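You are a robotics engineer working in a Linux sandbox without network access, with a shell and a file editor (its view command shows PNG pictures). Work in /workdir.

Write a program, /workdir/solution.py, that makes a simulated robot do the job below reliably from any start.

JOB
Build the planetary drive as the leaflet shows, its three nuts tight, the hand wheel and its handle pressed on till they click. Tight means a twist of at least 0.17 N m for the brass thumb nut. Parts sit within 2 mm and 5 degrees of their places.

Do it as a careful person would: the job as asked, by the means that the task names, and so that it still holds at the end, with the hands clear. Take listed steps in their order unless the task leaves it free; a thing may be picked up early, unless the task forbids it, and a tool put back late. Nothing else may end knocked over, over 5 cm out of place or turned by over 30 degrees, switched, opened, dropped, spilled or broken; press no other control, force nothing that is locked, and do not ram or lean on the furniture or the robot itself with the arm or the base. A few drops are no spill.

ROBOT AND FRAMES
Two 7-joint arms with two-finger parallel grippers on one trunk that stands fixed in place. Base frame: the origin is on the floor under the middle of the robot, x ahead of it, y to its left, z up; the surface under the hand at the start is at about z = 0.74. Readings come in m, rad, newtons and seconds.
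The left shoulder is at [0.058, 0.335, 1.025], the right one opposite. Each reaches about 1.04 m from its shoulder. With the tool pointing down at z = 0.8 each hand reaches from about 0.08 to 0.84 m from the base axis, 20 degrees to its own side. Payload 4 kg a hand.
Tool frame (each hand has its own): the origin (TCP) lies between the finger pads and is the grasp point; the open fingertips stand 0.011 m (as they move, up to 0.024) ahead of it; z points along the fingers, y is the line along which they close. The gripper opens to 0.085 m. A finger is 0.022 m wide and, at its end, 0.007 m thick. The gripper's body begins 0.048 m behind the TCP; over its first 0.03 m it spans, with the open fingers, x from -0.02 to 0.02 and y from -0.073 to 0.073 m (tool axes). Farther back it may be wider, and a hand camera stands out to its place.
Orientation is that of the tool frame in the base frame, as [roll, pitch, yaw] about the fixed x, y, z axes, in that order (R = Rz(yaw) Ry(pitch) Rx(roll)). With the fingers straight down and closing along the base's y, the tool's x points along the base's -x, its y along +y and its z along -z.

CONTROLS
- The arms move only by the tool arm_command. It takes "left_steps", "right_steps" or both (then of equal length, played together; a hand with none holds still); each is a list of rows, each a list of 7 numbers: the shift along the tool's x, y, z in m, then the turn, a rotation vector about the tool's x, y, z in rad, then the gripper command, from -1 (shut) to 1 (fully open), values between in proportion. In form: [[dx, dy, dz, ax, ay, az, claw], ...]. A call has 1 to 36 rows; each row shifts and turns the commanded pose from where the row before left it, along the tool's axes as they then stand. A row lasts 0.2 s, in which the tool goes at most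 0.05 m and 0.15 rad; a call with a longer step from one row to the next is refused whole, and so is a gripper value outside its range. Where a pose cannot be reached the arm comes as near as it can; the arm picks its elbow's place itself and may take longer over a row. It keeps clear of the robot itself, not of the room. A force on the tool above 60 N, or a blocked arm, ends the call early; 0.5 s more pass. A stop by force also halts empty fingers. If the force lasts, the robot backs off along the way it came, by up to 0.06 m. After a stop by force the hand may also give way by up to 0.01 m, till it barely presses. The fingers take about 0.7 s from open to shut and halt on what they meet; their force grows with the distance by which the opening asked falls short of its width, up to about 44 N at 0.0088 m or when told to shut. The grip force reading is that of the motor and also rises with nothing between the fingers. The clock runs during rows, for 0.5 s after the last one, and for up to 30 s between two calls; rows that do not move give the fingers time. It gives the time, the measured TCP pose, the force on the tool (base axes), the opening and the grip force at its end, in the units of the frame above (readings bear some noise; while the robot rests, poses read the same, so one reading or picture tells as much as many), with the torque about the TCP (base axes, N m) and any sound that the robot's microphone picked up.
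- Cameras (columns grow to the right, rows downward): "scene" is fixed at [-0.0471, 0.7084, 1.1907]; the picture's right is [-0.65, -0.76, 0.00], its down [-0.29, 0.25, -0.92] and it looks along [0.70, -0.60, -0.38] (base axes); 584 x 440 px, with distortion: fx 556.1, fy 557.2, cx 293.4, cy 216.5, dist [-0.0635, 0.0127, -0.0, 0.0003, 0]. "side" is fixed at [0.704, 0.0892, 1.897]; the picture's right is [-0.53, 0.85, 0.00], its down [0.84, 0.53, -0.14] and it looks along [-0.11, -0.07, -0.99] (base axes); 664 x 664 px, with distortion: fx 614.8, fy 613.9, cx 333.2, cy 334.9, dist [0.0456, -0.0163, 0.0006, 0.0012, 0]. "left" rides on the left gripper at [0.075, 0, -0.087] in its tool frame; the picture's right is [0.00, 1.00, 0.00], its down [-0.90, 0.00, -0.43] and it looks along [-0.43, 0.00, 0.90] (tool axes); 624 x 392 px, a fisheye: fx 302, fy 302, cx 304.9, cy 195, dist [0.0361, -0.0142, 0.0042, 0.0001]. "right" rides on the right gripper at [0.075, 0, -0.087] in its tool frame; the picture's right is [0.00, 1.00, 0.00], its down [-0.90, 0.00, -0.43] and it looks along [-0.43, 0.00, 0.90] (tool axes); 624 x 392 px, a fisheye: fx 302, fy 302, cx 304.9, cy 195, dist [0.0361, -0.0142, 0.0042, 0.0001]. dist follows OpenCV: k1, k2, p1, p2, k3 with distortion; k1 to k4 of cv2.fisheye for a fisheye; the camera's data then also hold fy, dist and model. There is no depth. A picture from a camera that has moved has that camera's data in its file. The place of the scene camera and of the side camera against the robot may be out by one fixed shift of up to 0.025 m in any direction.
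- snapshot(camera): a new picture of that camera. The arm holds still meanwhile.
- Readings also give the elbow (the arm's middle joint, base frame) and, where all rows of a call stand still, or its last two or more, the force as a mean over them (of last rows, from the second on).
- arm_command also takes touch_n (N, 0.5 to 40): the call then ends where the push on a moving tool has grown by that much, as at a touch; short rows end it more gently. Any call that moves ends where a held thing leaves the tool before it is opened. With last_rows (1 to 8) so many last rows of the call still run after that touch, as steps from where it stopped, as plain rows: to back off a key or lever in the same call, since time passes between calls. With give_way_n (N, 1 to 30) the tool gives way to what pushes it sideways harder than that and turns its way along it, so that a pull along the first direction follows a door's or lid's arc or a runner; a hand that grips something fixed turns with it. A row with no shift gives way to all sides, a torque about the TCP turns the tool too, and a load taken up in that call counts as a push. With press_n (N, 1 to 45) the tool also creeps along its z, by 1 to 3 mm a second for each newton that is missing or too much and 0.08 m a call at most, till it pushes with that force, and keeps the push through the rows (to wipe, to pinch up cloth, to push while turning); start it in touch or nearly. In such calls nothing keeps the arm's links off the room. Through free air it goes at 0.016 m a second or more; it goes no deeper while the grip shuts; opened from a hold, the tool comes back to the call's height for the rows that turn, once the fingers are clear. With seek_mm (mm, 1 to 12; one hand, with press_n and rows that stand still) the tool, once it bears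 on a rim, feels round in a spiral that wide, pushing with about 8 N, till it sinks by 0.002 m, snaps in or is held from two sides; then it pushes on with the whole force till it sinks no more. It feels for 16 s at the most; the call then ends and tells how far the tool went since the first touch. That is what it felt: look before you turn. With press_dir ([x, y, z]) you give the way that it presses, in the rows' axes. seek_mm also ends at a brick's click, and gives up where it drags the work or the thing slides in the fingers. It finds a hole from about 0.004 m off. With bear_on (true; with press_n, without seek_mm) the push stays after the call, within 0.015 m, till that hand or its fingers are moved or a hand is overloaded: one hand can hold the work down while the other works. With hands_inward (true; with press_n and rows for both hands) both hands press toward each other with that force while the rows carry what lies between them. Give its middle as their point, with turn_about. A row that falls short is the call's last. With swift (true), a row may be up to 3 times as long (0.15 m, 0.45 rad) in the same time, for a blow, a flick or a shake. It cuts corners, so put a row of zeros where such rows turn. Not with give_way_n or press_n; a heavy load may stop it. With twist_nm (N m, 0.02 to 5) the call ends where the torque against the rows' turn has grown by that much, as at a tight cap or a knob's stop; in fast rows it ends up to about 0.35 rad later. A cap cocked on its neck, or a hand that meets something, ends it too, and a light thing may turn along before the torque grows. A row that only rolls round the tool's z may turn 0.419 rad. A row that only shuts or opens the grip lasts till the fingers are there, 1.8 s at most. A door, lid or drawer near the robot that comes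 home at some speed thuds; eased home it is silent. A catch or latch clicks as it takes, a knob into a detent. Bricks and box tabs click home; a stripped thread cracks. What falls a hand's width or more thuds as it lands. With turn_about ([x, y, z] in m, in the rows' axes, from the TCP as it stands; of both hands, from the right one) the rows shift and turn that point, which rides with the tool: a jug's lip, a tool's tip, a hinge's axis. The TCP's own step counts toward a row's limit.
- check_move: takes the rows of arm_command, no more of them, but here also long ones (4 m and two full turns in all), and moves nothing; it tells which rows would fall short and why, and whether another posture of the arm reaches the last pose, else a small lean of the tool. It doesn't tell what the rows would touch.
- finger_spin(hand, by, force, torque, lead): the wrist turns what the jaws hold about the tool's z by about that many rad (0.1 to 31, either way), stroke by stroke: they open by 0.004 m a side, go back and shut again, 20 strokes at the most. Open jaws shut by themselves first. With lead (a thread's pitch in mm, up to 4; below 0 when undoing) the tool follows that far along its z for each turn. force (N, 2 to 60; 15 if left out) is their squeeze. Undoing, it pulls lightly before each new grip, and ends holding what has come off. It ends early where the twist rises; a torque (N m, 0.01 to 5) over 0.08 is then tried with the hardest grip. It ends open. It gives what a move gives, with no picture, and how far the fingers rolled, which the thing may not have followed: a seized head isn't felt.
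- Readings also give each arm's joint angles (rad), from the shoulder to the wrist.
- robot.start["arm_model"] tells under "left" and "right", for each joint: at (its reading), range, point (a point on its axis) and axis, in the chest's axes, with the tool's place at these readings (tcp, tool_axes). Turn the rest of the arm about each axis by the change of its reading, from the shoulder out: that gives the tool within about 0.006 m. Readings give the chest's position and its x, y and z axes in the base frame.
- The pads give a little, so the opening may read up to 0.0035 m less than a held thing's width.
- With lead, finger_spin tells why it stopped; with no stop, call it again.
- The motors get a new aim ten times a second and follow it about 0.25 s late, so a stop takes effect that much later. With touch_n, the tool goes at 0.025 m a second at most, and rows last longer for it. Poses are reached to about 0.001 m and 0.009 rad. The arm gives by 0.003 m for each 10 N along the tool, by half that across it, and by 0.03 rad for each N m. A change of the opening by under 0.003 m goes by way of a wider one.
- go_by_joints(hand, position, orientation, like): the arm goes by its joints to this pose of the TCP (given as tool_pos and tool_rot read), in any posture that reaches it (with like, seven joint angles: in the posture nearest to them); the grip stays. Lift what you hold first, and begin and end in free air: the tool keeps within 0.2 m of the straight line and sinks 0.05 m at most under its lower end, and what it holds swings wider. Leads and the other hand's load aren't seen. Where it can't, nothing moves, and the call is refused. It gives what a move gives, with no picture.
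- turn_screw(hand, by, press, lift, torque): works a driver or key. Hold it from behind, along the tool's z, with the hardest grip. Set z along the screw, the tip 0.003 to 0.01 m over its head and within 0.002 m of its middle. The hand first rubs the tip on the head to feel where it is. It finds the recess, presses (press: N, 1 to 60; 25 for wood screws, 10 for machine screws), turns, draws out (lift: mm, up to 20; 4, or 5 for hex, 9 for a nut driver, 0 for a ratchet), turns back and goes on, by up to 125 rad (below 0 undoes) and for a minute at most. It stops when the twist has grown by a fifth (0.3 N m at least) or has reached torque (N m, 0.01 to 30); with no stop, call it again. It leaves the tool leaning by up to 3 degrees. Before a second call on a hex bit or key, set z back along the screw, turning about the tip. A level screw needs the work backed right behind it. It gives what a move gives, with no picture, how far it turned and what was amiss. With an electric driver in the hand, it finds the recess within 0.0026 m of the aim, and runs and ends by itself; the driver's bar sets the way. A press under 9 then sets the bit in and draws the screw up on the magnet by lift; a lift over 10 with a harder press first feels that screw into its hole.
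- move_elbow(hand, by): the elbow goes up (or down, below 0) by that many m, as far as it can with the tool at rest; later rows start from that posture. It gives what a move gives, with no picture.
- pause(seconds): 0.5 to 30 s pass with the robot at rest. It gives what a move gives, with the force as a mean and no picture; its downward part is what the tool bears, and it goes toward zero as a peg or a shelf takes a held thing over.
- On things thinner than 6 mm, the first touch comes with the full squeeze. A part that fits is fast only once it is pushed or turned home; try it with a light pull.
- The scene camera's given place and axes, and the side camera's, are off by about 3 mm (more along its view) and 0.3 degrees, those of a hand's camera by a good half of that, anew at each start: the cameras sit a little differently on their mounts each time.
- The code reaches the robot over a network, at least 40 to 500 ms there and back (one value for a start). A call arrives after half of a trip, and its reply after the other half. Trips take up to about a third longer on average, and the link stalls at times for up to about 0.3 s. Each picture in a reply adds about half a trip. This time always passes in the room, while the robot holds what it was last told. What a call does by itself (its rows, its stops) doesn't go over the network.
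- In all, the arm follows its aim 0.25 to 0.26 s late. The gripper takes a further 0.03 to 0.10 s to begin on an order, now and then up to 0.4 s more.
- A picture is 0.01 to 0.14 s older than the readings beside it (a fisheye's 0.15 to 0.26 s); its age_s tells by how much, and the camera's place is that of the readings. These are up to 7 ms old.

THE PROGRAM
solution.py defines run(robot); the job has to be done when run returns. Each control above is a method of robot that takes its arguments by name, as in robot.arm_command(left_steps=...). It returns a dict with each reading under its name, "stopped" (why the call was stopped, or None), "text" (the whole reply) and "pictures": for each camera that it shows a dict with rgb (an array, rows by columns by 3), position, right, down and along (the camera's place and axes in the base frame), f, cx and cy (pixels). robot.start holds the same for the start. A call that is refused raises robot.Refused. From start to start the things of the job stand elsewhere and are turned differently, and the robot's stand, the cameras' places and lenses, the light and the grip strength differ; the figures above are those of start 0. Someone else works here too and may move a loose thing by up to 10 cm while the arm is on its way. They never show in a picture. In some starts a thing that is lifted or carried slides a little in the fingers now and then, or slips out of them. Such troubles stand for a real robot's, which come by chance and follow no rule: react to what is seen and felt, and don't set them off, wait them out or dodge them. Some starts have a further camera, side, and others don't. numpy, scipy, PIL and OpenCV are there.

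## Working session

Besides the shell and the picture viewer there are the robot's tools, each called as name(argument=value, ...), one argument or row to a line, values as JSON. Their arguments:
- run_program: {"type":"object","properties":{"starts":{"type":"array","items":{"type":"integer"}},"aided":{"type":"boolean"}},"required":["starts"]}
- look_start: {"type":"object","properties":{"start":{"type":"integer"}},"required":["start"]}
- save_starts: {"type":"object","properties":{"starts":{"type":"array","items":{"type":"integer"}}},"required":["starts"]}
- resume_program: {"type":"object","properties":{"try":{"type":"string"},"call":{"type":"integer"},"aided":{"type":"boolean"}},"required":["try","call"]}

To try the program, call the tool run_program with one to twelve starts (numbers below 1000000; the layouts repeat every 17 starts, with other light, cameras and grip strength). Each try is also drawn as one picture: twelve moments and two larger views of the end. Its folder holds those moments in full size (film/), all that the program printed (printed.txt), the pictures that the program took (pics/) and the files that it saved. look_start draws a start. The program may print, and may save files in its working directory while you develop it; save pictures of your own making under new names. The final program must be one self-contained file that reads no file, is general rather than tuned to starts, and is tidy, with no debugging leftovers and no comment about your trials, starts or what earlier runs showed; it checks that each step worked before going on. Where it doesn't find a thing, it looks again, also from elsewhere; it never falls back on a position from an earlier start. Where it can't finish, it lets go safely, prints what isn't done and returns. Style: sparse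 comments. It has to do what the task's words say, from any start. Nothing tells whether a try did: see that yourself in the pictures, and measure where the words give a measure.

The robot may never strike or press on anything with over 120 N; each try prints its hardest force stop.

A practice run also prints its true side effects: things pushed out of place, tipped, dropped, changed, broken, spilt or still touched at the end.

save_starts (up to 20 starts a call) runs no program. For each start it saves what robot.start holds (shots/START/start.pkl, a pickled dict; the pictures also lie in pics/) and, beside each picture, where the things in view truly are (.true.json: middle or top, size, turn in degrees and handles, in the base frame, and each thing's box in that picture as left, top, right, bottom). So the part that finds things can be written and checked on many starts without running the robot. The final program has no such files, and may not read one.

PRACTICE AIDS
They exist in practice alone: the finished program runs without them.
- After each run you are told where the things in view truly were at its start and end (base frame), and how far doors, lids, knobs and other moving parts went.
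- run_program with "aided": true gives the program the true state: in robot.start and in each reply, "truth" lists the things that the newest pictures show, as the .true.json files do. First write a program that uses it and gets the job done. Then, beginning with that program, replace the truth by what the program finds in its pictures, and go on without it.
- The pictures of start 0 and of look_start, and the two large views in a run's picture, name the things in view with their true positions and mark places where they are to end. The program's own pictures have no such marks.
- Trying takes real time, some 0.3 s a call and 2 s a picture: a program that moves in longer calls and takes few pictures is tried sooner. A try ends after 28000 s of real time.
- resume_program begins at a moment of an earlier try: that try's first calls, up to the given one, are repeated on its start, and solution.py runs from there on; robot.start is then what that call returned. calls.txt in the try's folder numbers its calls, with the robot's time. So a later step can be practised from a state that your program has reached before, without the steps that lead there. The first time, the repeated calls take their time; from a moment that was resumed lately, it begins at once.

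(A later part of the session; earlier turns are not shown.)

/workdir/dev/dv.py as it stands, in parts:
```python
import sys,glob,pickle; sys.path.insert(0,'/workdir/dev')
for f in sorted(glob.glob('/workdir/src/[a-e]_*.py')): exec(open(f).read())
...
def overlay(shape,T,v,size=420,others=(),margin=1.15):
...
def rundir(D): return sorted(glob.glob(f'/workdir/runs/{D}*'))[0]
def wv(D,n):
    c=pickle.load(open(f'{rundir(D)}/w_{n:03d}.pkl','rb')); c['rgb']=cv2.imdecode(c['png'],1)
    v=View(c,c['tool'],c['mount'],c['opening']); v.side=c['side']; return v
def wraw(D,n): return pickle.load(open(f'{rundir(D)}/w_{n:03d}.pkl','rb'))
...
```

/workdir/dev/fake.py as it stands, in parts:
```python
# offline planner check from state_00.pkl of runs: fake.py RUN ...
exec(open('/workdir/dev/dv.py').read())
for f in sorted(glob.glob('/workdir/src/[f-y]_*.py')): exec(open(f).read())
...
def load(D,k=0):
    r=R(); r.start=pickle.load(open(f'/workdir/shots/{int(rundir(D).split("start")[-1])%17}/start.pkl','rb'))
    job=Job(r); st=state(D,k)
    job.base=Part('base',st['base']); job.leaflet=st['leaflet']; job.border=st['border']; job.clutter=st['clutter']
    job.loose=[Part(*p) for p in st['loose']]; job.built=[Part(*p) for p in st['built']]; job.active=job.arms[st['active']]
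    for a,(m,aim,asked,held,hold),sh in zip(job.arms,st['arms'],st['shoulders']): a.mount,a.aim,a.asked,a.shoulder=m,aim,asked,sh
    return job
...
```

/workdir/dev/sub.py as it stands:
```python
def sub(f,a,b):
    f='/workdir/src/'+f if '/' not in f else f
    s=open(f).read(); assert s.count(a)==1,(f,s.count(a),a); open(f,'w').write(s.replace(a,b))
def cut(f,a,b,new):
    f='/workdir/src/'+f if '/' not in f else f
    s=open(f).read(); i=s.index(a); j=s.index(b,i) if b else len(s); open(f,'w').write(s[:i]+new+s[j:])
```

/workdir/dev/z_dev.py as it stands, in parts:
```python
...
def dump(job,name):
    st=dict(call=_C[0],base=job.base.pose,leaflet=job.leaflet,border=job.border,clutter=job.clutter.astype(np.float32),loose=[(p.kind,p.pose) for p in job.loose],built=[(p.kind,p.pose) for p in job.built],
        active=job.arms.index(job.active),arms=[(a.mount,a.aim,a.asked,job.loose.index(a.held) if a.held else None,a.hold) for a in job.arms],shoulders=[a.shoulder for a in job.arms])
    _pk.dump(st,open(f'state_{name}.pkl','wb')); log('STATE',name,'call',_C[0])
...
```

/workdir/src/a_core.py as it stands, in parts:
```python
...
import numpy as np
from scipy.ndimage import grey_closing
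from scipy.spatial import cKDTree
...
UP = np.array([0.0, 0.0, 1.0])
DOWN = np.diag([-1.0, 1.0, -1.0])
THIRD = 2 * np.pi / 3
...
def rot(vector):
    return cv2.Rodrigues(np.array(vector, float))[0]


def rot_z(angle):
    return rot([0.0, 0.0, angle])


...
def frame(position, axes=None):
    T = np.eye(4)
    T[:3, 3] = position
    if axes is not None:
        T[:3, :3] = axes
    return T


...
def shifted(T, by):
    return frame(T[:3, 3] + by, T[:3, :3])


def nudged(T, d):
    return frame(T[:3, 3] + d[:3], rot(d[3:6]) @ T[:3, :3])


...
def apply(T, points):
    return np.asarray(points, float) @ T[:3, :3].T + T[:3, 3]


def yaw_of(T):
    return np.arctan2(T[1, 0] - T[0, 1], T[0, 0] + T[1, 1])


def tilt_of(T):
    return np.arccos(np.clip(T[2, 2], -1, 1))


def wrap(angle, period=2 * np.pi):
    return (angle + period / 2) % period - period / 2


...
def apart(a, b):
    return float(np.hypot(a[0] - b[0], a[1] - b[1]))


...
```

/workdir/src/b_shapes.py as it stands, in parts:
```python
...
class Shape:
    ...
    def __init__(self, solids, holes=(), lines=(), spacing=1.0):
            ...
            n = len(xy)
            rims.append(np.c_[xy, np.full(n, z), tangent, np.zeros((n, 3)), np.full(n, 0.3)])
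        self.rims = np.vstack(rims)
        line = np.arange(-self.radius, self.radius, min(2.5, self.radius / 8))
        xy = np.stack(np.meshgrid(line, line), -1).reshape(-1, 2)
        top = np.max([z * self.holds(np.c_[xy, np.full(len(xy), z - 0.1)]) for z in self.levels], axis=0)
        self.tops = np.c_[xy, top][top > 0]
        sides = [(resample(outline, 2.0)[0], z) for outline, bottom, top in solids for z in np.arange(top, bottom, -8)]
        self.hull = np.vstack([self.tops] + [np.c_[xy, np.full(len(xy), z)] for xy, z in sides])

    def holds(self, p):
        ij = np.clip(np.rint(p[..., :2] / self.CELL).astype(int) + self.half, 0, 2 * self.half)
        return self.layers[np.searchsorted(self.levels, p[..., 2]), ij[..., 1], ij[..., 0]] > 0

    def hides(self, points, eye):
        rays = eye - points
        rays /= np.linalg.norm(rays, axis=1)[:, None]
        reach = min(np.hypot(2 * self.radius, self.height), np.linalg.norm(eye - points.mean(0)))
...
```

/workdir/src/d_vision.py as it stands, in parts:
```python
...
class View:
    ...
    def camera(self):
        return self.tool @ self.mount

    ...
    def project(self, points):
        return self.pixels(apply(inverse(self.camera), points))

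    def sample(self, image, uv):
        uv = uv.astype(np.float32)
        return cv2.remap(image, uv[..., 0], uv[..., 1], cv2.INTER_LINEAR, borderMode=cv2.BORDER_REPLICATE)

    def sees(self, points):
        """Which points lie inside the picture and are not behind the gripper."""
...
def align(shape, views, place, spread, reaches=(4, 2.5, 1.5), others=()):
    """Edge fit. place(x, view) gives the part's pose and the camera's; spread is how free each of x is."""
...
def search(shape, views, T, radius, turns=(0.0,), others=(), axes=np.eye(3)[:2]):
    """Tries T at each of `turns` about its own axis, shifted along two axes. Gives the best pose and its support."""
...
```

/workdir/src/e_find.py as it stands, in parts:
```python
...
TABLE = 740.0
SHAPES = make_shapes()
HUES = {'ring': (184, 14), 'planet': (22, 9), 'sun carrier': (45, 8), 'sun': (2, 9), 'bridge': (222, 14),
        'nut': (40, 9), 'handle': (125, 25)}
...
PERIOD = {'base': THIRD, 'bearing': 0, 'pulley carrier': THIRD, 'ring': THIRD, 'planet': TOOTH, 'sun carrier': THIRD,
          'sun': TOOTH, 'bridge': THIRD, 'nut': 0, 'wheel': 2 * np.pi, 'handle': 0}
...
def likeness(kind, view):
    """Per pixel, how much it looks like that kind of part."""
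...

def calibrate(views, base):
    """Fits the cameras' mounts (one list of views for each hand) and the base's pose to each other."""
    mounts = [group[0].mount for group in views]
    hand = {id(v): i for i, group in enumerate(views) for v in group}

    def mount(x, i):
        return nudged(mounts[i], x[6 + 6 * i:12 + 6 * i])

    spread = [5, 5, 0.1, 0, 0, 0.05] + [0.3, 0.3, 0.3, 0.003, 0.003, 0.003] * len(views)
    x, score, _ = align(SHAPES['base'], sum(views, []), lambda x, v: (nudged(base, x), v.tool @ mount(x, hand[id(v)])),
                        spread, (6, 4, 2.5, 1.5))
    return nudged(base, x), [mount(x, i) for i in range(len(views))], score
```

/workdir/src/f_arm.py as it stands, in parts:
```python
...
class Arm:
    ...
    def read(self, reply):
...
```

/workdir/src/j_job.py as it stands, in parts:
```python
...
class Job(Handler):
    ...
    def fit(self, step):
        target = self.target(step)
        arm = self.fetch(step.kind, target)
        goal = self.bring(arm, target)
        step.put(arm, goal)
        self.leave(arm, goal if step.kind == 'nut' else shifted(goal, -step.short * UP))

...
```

View /tmp/a.png

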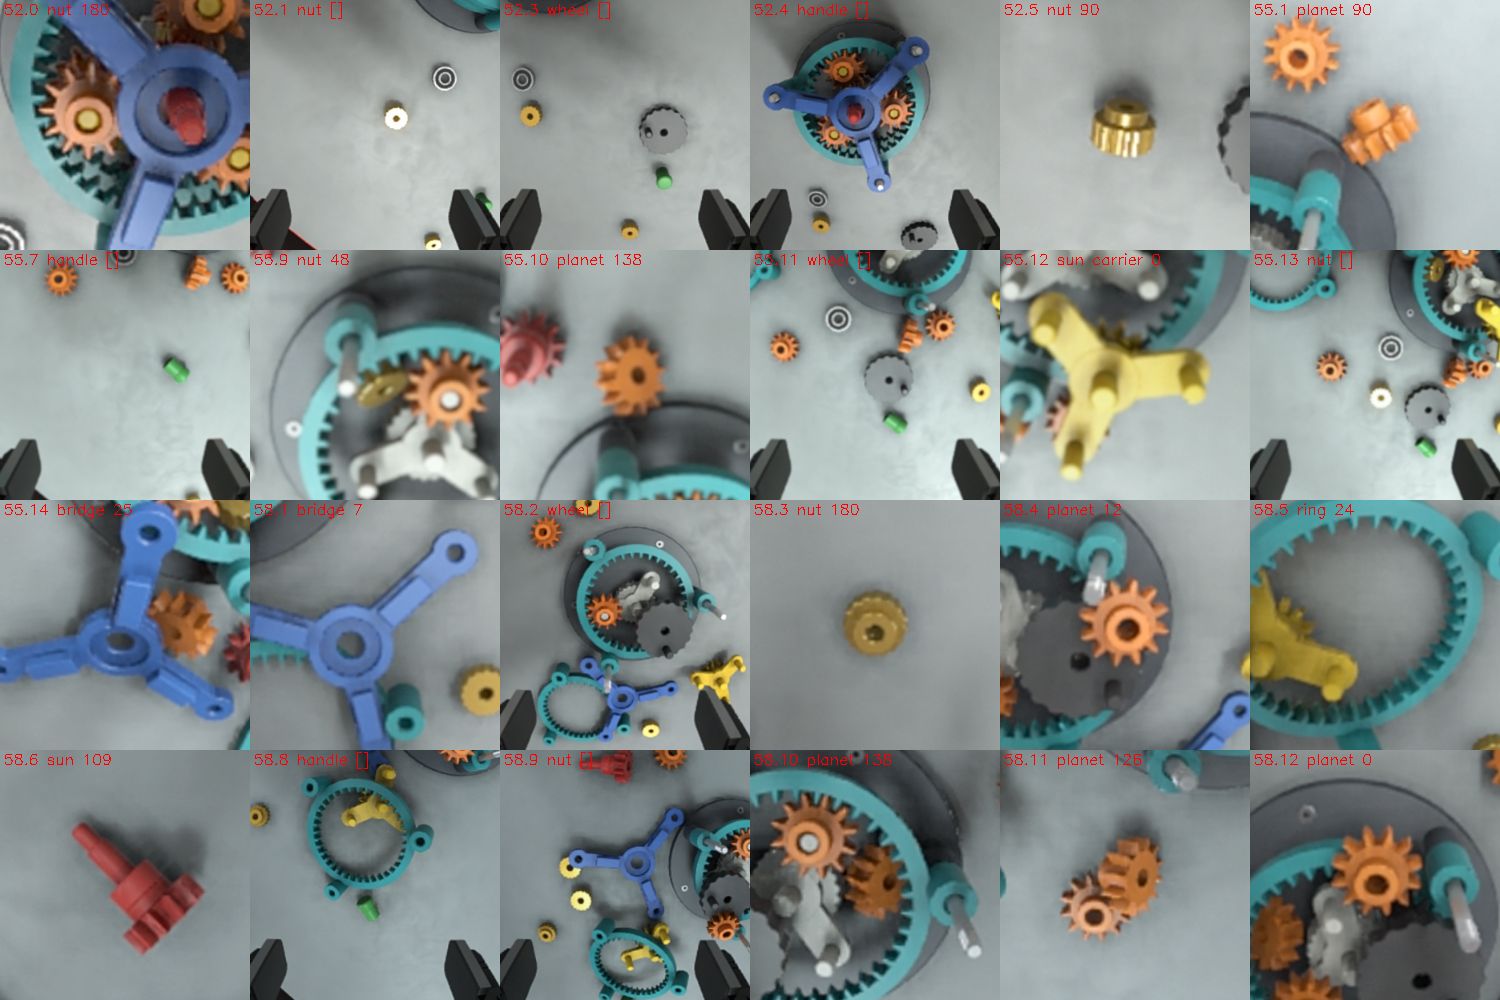

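```bash
cd /workdir && cat > /tmp/e.py <<'E'
import sys; sys.path.insert(0,'/workdir/dev')
from sub import *
sub('b_shapes.py','''        self.hull = np.vstack([self.tops] + [np.c_[xy, np.full(len(xy), z)] for xy, z in sides])
''','''        self.hull = np.vstack([self.tops] + [np.c_[xy, np.full(len(xy), z)] for xy, z in sides])
        self.grain = max(1.5, self.radius / 22)
        line = np.arange(-self.radius, self.radius, self.grain)
        inside = np.stack(np.meshgrid(line, line, np.arange(0.5, self.height, self.grain)), -1).reshape(-1, 3)
        inside = inside[self.holds(inside)]
        self.middle = inside.mean(0)
        buried = np.all([self.holds(inside + self.grain * d) for d in (*np.eye(3), *-np.eye(3))], axis=0)
        self.skin = np.vstack([inside[~buried], self.rims[::2, :3]])
''')
sub('e_find.py','''def calibrate(''','''def unexplained(kind, view, known):
    """The pixels that look like this kind of part, less those of the known (kind, pose) pairs that look similar."""
    taken = np.zeros(view.rgb.shape[:2], np.uint8)
    for other, T in known:
        if kind not in HUES or other in HUES and abs(wrap(HUES[other][0] - HUES[kind][0], 360)) < 24:
            points = apply(T, SHAPES[other].skin)
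            size = view.focal[0] * SHAPES[other].grain / np.linalg.norm(T[:3, 3] - view.camera[:3, 3])
            dots = np.zeros_like(taken)
            dots[tuple(np.rint(view.project(points[view.sees(points)])).astype(int).T[::-1])] = 1
            taken |= cv2.dilate(dots, np.ones((2 * int(size) + 3,) * 2))
    mask = cv2.morphologyEx((likeness(kind, view) > 0.4).astype(np.uint8), cv2.MORPH_CLOSE, np.ones((3, 3)))
    return cv2.morphologyEx(mask & ~taken, cv2.MORPH_OPEN, np.ones((3, 3)))


def blobs(shape, views, masks, centre, radius):
    """Clouds of places that the views agree on, those of the part's size first."""
    line = np.arange(-radius, radius, 3.0)
    grid = np.stack(np.meshgrid(centre[0] + line, centre[1] + line, TABLE + np.arange(2, 125, 3.0)), -1)
    flat = grid.reshape(len(line), -1, 3)
    votes = np.array([v.sample(m, v.project(flat)) for v, m in zip(views, masks)]).reshape(-1, *grid.shape[:3]) > 0
    near = votes.sum(0) >= 2
    votes = votes[:, near]
    seen = np.array([v.sees(grid[near]) for v in views])
    near[near] = ((votes & seen).sum(0) >= np.maximum(0.7 * seen.sum(0), 2))
    labels, count = label(near)
    sizes = np.bincount(labels.ravel())[1:] / (len(shape.skin) * shape.grain ** 3 / 27)
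    return [grid[labels == i + 1] for i in np.argsort(-sizes)[:3] if sizes[i] > 0.1]


def fit_outline(shape, outlines, T, rounds):
    """Moves T till the part covers the pixels in `outlines`, (view, tree of pixels) pairs. Gives it and its misfit in mm."""
    skin = shape.skin[::len(shape.skin) // 500 + 1]
    for _ in range(rounds):
        points, middle = apply(T, skin), apply(T, shape.middle)
        rows, errors, weights = [], [], []
        for view, tree in outlines:
            uv, slope = view.project(points), (view.project(middle + np.eye(3)) - view.project(middle)).T
            scale = np.linalg.norm(slope, 2)
            pixels = tree.data[::len(tree.data) // 200 + 1]
            own = np.r_[np.arange(0, len(uv), 3), cKDTree(uv).query(pixels)[1]]
            error = (np.vstack([tree.data[tree.query(uv[::3])[1]], pixels]) - uv[own]) / scale
            distance = np.linalg.norm(error, axis=1) + 1e-6
            pull = error / distance[:, None] @ slope / scale
            rows.append(np.c_[pull, np.cross(points[own] - middle, pull) / shape.radius])
            errors.append(np.maximum(distance - 0.5 * shape.grain, 0))
        rows, errors = np.vstack(rows), np.concatenate(errors)
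        weights = (errors > 0) / (1 + (errors / (0.25 * shape.radius)) ** 2)
        step = 1.5 * np.linalg.solve((rows.T * weights) @ rows + 3 * np.eye(6), (rows.T * weights) @ errors)
        T = frame(middle + step[:3], rot(step[3:] / shape.radius)) @ shifted(T, -middle)
        T = shifted(T, UP * max(TABLE - apply(T, skin)[:, 2].min(), 0))
    return T, np.minimum(errors, 3).mean()


def attitudes(kind):
    """Orientations spread evenly over all that a part can have."""
    spins = np.arange(4) * np.pi / 6 if PERIOD[kind] == THIRD else (0.0,)
    return [rot_z(2.4 * i) @ rot([0, np.arccos(1 - i / 14.5), 0]) @ rot_z(spin) for i in range(30) for spin in spins]


def fit_freely(kind, views, T, others):
    """Edge fit of a part that may lie any way up."""
    shape, period = SHAPES[kind], PERIOD[kind]
    turns = np.arange(0, period, 0.13 if period < 1 else np.pi / 9) if period != THIRD and period else (0.0,)
    T = search(shape, views, T, 2.0, turns, others)[0]
    x, score, _ = align(shape, views, lambda x, view: (T @ nudged(np.eye(4), x), view.camera),
                        (2, 2, 2, 0.1, 0.1, 0.1 * bool(period)), others=others)
    return T @ nudged(np.eye(4), x), score


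def find_stray(kind, views, known, centre, radius):
    """Looks for a part that has fallen. Gives the likeliest pose and its score."""
    shape, best = SHAPES[kind], (None, 0.0)
    masks = [unexplained(kind, v, known) for v in views]
    for cloud in blobs(shape, views, masks, centre, radius):
        outlines, middle = [], cloud.mean(0)
        for view, mask in zip(views, masks):
            labels = label(mask)[0]
            hit = view.sample(labels.astype(np.float32), np.rint(view.project(cloud[::len(cloud) // 2000 + 1]))[None])
            pixels = np.argwhere(np.isin(labels, hit[hit > 0]))[:, ::-1]
            if len(pixels) > 20 and view.sees(cloud).mean() > 0.8:
                outlines.append((view, cKDTree(pixels)))
        outlines = sorted(outlines, key=lambda o: -len(o[1].data))[:4]
        if len(outlines) < 2:
            continue
        fits = [(frame(middle - R @ shape.middle, R), 0) for R in attitudes(kind)]
        for keep, rounds in ((None, 4), (16, 12)):
            fits = sorted((fit_outline(shape, outlines, T, rounds) for T, _ in fits[:keep]), key=lambda fit: fit[1])
        others = [(SHAPES[k], T) for k, T in known if apart(T[:3, 3], middle) < SHAPES[k].radius + shape.radius + 20]
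        tried = []
        for T, misfit in fits:
            if len(tried) < 6 and all(np.linalg.norm(T[:3, 2] - axis) > 0.2 for axis in tried):
                tried.append(T[:3, 2])
                pose, score = fit_freely(kind, [v for v, _ in outlines], T, others)
                after = fit_outline(shape, outlines, pose, 1)[1]
                low = apply(pose, shape.skin)[:, 2].min() - TABLE
                log(f'    stray {kind} misfit {misfit:.2f} {after:.2f} tilt {np.degrees(tilt_of(pose)):.0f} at {np.round(apply(pose, shape.middle))} low {low:.1f} score {score:.2f}')
                score -= 0.3 * after + 0.1 * max(-1 - low, 0)
                if score > best[1]:
                    best = pose, score
    return best


def calibrate(''')
sub('a_core.py','import grey_closing','import grey_closing, label')
E
python /tmp/e.py; cat > dev/stray.py <<'E'
exec(open('/workdir/dev/dv.py').read())
import time
np.set_printoptions(suppress=True)
V='-v' in sys.argv; sel=[a for a in sys.argv[1:] if a[0]!='-']
def log(*a):
    if V: print(*a)
ims=[]
for D in ('025_start52','025_start55','025_start58'):
    extra=[]
    for i,s in enumerate(pickle.load(open(rundir(D)+'/samples.pkl','rb'))):
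        tag=f'{D[-2:]}.{i}'; cache=f'/tmp/stray_{tag}.pkl'
        if sel and tag not in sel:
            try: T=pickle.load(open(cache,'rb')); extra+=[(s['kind'],T)]*(T is not None)
            except FileNotFoundError: pass
            continue
        vs=[wv(D,n) for n in s['views'][:4]]; known=wraw(D,s['views'][0])['parts']+extra
        t=time.time(); T,sc=find_stray(s['kind'],vs,known,s['centre'],130)
        pickle.dump(T if sc>0.2 else None,open(cache,'wb'))
        if T is None: print(tag,s['kind'],'none',s['truth'] and s['truth']['tilt']); continue
        if sc>0.2: extra.append((s['kind'],T))
        P=apply(T,SHAPES[s['kind']].skin); c=(P.min(0)+P.max(0))/2
        print(tag,s['kind'],f"{sc:.2f} tilt {np.degrees(tilt_of(T)):.0f}/{s['truth'] and s['truth']['tilt']} low {P[:,2].min()-TABLE:.1f}",'' if s['c'] is None else np.round(c-s['c']),f'{time.time()-t:.0f}s',flush=True)
        v=wv(D,s['views'][-2]); im=overlay(SHAPES[s['kind']],T,v,250,margin=1.4); cv2.putText(im,f"{tag} {sc:.2f}",(3,14),0,0.5,(255,0,0),1); ims.append(im)
grid(ims,7)
E
OMP_NUM_THREADS=1 python dev/stray.py
```

```text
52.0 nut none 180
52.1 nut 0.58 tilt 6/[] low -0.8  1s
52.2 bearing 0.67 tilt 1/0 low 0.8 [-0.  0.  1.] 2s
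52.3 wheel 0.35 tilt 1/[] low 1.2  6s
52.4 handle none []
52.5 nut none 90
55.0 planet 0.64 tilt 0/0 low 0.5 [-0. -0.  0.] 1s
55.1 planet 0.49 tilt 90/90 low -1.3 [-3.  3. -2.] 2s
55.2 nut 0.57 tilt 4/0 low 1.2 [-0.  0.  2.] 1s
55.3 planet 0.54 tilt 1/0 low 1.4 [-1. -0.  1.] 1s
55.4 bearing 0.50 tilt 158/0 low 0.3 [-0.  0.  5.] 1s
55.5 sun 0.39 tilt 0/0 low 1.7 [-0. -0.  1.] 1s
55.6 ring 0.45 tilt 0/0 low 0.5 [-13. -11.   1.] 2s
55.7 handle 0.47 tilt 87/[] low 1.3  1s
55.8 planet 0.55 tilt 0/0 low 1.6 [-0. -0.  1.] 2s
55.9 nut 0.38 tilt 135/48 low 10.2 [ 1. -2.  3.] 1s
55.10 planet 0.47 tilt 138/138 low 1.9 [2. 1. 5.] 3s
55.11 wheel none []
55.12 sun carrier 0.46 tilt 1/0 low 41.3 [-0.  1.  1.] 2s
55.13 nut 0.53 tilt 6/[] low 0.6  1s
55.14 bridge 0.50 tilt 25/25 low -0.1 [-10.   6.  -3.] 2s
58.0 nut 0.58 tilt 9/0 low -0.5 [0. 0. 1.] 1s
58.1 bridge 0.54 tilt 7/7 low 0.5 [21. 12. -1.] 2s
58.2 wheel none []
58.3 nut 0.20 tilt 7/180 low -4.9 [ 0.  0. -3.] 1s
58.4 planet 0.63 tilt 12/12 low 50.1 [ 0.  0. -1.] 2s
58.5 ring 0.55 tilt 24/24 low -0.2 [ 8. 12.  5.] 2s
58.6 sun 0.47 tilt 108/109 low 0.2 [ 5. -5.  7.] 2s
58.7 planet 0.60 tilt 1/0 low 0.2 [-1.  0.  0.] 2s
58.8 handle 0.51 tilt 88/[] low -0.5  1s
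58.9 nut 0.67 tilt 2/[] low -0.1  3s
58.10 planet 0.67 tilt 0/138 low 0.7 [-106. -121.  -10.] 3s
58.11 planet 0.41 tilt 137/126 low 9.3 [ 92. 105.  10.] 3s
58.12 planet 0.60 tilt 0/0 low 41.1 [-0. -0. -0.] 3s
```

```bash
cd /workdir && cat > /tmp/e.py <<'E'
import sys; sys.path.insert(0,'/workdir/dev')
from sub import *
cut('e_find.py','def unexplained(','def blobs(','''def unexplained(kind, view, known):
    """The pixels that look like this kind of part, those where one of the known (kind, pose) pairs looks the same,
    and each pixel's distance to the known parts."""
    depths = np.full((2, *view.rgb.shape[:2]), 1e4, np.float32)
    for other, T in known:
        points = apply(T, SHAPES[other].skin)
        points = points[view.sees(points)]
        if len(points):
            distance = np.linalg.norm(points - view.camera[:3, 3], axis=1)
            dots = np.full_like(depths[0], 1e4)
            np.minimum.at(dots, tuple(np.rint(view.project(points)).astype(int).T[::-1]), distance)
            similar = abs(HUES[other][0] - HUES[kind][0]) < 24 if {kind, other} <= set(HUES) else not {kind, other} & set(HUES)
            size = 2 * int(view.focal[0] * SHAPES[other].grain / distance.mean()) + 3
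            depths[int(similar)] = np.minimum(depths[int(similar)], cv2.erode(dots, np.ones((size, size))))
    doubtful = depths[1] < np.minimum(cv2.dilate(depths[0], np.ones((7, 7))), 1e4)
    mask = cv2.morphologyEx((likeness(kind, view) > 0.4).astype(np.uint8), cv2.MORPH_CLOSE, np.ones((3, 3)))
    return cv2.morphologyEx(mask * ~doubtful, cv2.MORPH_OPEN, np.ones((3, 3))), doubtful & (mask > 0), depths.min(0)


''')
sub('e_find.py','''    """Moves T till the part covers the pixels in `outlines`, (view, tree of pixels) pairs. Gives it and its misfit in mm."""''','''    """Moves T till the part fills its outlines: (view, pixels to cover, tree of those it may cover). Gives it and the misfit."""''')
sub('e_find.py','''        rows, errors, weights = [], [], []
        for view, tree in outlines:''','''        rows, errors = [], []
        for view, pixels, tree in outlines:''')
sub('e_find.py','''pixels = tree.data[::len(tree.data) // 200 + 1]''','''pixels = pixels[::len(pixels) // 200 + 1]''')
cut('e_find.py','def find_stray(','def calibrate(','''def outlines_of(cloud, views, layers):
    outlines = []
    for view, (mask, doubtful, depth) in zip(views, layers):
        labels = label(mask)[0]
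        hit = view.sample(labels.astype(np.float32), np.rint(view.project(cloud[::len(cloud) // 2000 + 1]))[None])
        own = np.isin(labels, hit[hit > 0])
        if own.sum() > 20 and view.sees(cloud).mean() > 0.8:
            hidden = depth < np.linalg.norm(cloud.mean(0) - view.camera[:3, 3]) - 5
            outlines.append((view, np.argwhere(own)[:, ::-1], cKDTree(np.argwhere(own | doubtful | hidden)[:, ::-1])))
    return sorted(outlines, key=lambda outline: -len(outline[1]))[:4]


def find_stray(kind, views, known, centre, radius):
    """Looks for a part that may have fallen. Gives the likeliest pose and its score."""
    shape, best = SHAPES[kind], (None, 0.0)
    layers = [unexplained(kind, v, known) for v in views]
    for cloud in blobs(shape, views, [layer[0] for layer in layers], centre, radius):
        outlines, middle = outlines_of(cloud, views, layers), cloud.mean(0)
        if len(outlines) < 2:
            continue
        fits = [(frame(middle - R @ shape.middle, R), 0) for R in attitudes(kind)]
        for keep, rounds in ((None, 4), (20, 12)):
            fits = sorted((fit_outline(shape, outlines, T, rounds) for T, _ in fits[:keep]), key=lambda fit: fit[1])
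        guesses = []
        for T, _ in fits:
            if len(guesses) < 4 and all(np.linalg.norm(T[:3, 2] - G[:3, 2]) > 0.3 for G in guesses):
                guesses.append(T)
        for R in (np.eye(3), DOWN):
            T = frame(apply(fits[0][0], shape.middle) - R @ shape.middle, R @ rot_z(yaw_of(fits[0][0])))
            guesses += [T, shifted(T, UP * (TABLE - apply(T, shape.skin)[:, 2].min()))]
        others = [(SHAPES[k], T) for k, T in known if apart(T[:3, 3], middle) < SHAPES[k].radius + shape.radius + 20]
        for T in guesses:
            pose, score = fit_freely(kind, [outline[0] for outline in outlines], T, others)
            misfit, low = fit_outline(shape, outlines, pose, 1)[1], apply(pose, shape.skin)[:, 2].min() - TABLE
            log(f'    stray {kind} misfit {misfit:.2f} tilt {np.degrees(tilt_of(pose)):.0f} at {np.round(apply(pose, shape.middle))} low {low:.1f} score {score:.2f}')
            score -= 0.3 * misfit + 0.1 * max(-1 - low, 0)
            if score > best[1]:
                best = pose, score
    if kind == 'bearing' and best[1] and best[0][2, 2] < 0:
        return best[0] @ frame(shape.height * UP, DOWN), best[1]
    return best


''')
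sub('/workdir/dev/stray.py',"""        pickle.dump(T if""","""        if T is not None and len(s['views'])>4 and apart(apply(T,SHAPES[s['kind']].middle),s['c'])<40:
            tag+=f' ({sc:.2f} {np.degrees(tilt_of(T)):.0f})'; T,sc=find_stray(s['kind'],vs+[wv(D,n) for n in s['views'][4:]],known,T[:3,3],SHAPES[s['kind']].radius+35)
        pickle.dump(T if""")
E
python /tmp/e.py; OMP_NUM_THREADS=1 python dev/stray.py
```

```text
52.0 nut none 180
52.1 nut 0.59 tilt 3/[] low -0.3  2s
52.2 (0.67 2) bearing 0.71 tilt 1/0 low -0.4 [-0.  0. -0.] 6s
52.3 wheel 0.37 tilt 1/[] low 1.3  16s
52.4 handle none []
52.5 nut none 90
55.0 (0.65 0) planet 0.62 tilt 0/0 low 0.4 [ 0. -0.  0.] 5s
55.1 (0.50 90) planet 0.53 tilt 90/90 low -0.2 [-2.  3. -1.] 6s
55.2 (0.57 4) nut 0.61 tilt 2/0 low 0.0 [ 0. -0.  1.] 4s
55.3 (0.54 1) planet 0.55 tilt 0/0 low 0.9 [-1. -0.  1.] 5s
55.4 (0.50 22) bearing 0.50 tilt 3/0 low 0.3 [0. 0. 1.] 4s
55.5 (0.39 0) sun 0.40 tilt 0/0 low 1.0 [ 0. -0.  1.] 6s
55.6 (0.45 0) ring 0.42 tilt 0/0 low -0.3 [-13. -11.   0.] 10s
55.7 handle 0.47 tilt 88/[] low 1.3  2s
55.8 (0.54 1) planet 0.53 tilt 1/0 low 1.5 [-0. -0.  2.] 7s
55.9 (0.54 45) nut 0.35 tilt 39/48 low 9.4 [ 0. -2.  2.] 5s
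55.10 planet 0.51 tilt 175/138 low 21.3 [ 32. -59.  19.] 6s
55.11 wheel none []
55.12 (0.49 1) sun carrier 0.47 tilt 0/0 low 41.4 [-0.  1.  1.] 9s
55.13 nut 0.54 tilt 6/[] low 0.7  2s
55.14 (0.50 25) bridge 0.49 tilt 25/25 low -0.1 [-10.   6.  -3.] 10s
58.0 (0.61 2) nut 0.68 tilt 1/0 low 0.1 [-0.  0.  1.] 4s
58.1 (0.54 7) bridge 0.56 tilt 8/7 low 0.1 [21. 12. -1.] 10s
58.2 wheel 0.43 tilt 4/[] low 41.7  16s
58.3 (0.57 178) nut 0.57 tilt 179/180 low -0.4 [0. 0. 0.] 4s
58.4 (0.64 12) planet 0.61 tilt 12/12 low 49.8 [ 1.  0. -1.] 7s
58.5 (0.55 24) ring 0.55 tilt 24/24 low -0.2 [ 8. 12.  5.] 10s
58.6 (0.47 108) sun 0.45 tilt 108/109 low -0.3 [ 5. -5.  6.] 6s
58.7 (0.61 1) planet 0.58 tilt 0/0 low -0.3 [-1.  0. -0.] 6s
58.8 handle 0.51 tilt 88/[] low -0.5  2s
58.9 nut 0.69 tilt 2/[] low 0.0  5s
58.10 planet 0.70 tilt 0/138 low 0.6 [-106. -122.  -10.] 5s
58.11 (0.53 126) planet 0.48 tilt 125/126 low 0.6 [3. 0. 3.] 9s
58.12 (0.61 0) planet 0.61 tilt 0/0 low 40.7 [-0. -0. -0.] 13s
```

View /tmp/a.png

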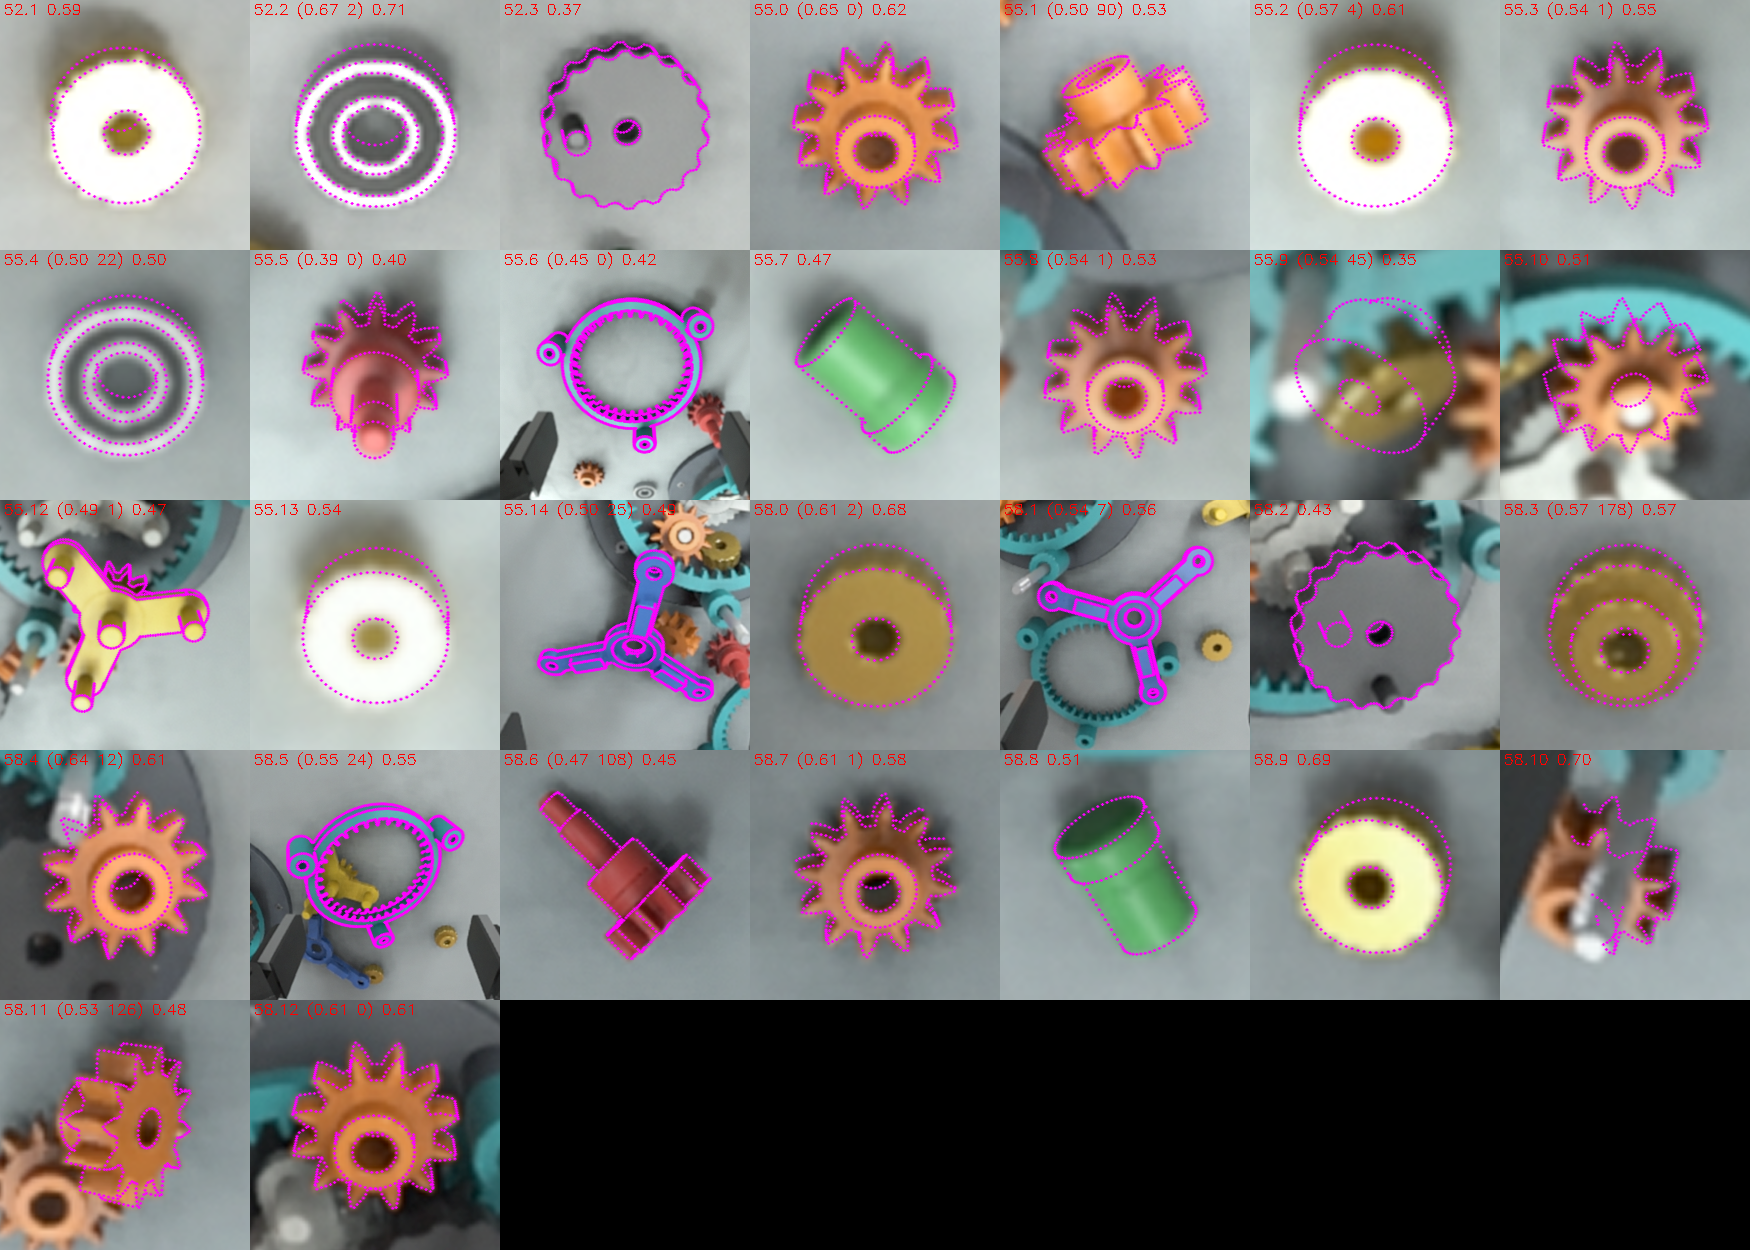

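```bash
cd /workdir
cp -r src bak/src_025; python - <<'E'
import pickle,numpy as np
np.set_printoptions(suppress=True,precision=3)
s=pickle.load(open('/workdir/shots/0/start.pkl','rb'))
m=s['arm_model']['left']
for k,v in m.items(): print(k,np.array(v).round(3).tolist())
print(s['arm_model']['right']['range'])
E
grep -h "(look" runs/025_*/log.txt runs/021_*/log.txt | sed 's/.*(look [0-9]* //; s/[][)]//g' | python -c "
import sys,numpy as np
for side in ('left','right'):
    pass
L=[l.split() for l in sys.stdin]
for side in ('left','right'):
    a=np.array([l[1:] for l in L if l[0]==side and len(l)==8],float); print(side,a.min(0),a.max(0))
"
```

```text
at [-0.464, 0.353, -1.148, 1.543, 0.323, 1.455, 2.443]
range [[-3.054, 3.054], [-2.199, 2.199], [-3.054, 3.054], [0.035, 2.531], [-3.054, 3.054], [-2.042, 2.042], [-3.054, 3.054]]
point [[0.06, 0.33, -0.128], [0.058, 0.335, 0.0], [0.12, 0.373, 0.197], [0.181, 0.401, 0.397], [0.336, 0.263, 0.375], [0.416, 0.195, 0.363], [0.416, 0.195, 0.195]]
axis [[0.0, 0.0, -1.0], [-0.447, 0.894, 0.0], [0.309, 0.155, 0.938], [0.582, 0.75, -0.315], [0.761, -0.639, -0.115], [0.643, 0.766, 0.0], [0.0, 0.0, -1.0]]
left [-1.   0.1 -1.1  0.3 -0.7  0.3 -2. ] [1.1 1.4 0.8 2.4 0.8 1.7 3.1]
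right [-0.8  0.2 -1.5  0.3 -0.8  0.3 -2.1] [1.  1.4 0.8 2.5 1.1 1.7 3. ]Traceback (most recent call last):
  File "<stdin>", line 5, in <module>
numpy._core._exceptions._UFuncOutputCastingError: Cannot cast ufunc 'multiply' output from dtype('float64') to dtype('bool') with casting rule 'same_kind'
```

```bash
cd /workdir; ls; wc -l src/*.py
```

```text
bak
dev
pics
runs
shots
solution.py
src
start0
   92 src/a_core.py
  109 src/b_shapes.py
   51 src/c_parts.py
  167 src/d_vision.py
  285 src/e_find.py
  169 src/f_arm.py
  187 src/g_plan.py
  115 src/h_bench.py
  137 src/i_hand.py
  310 src/j_job.py
 1622 total
```

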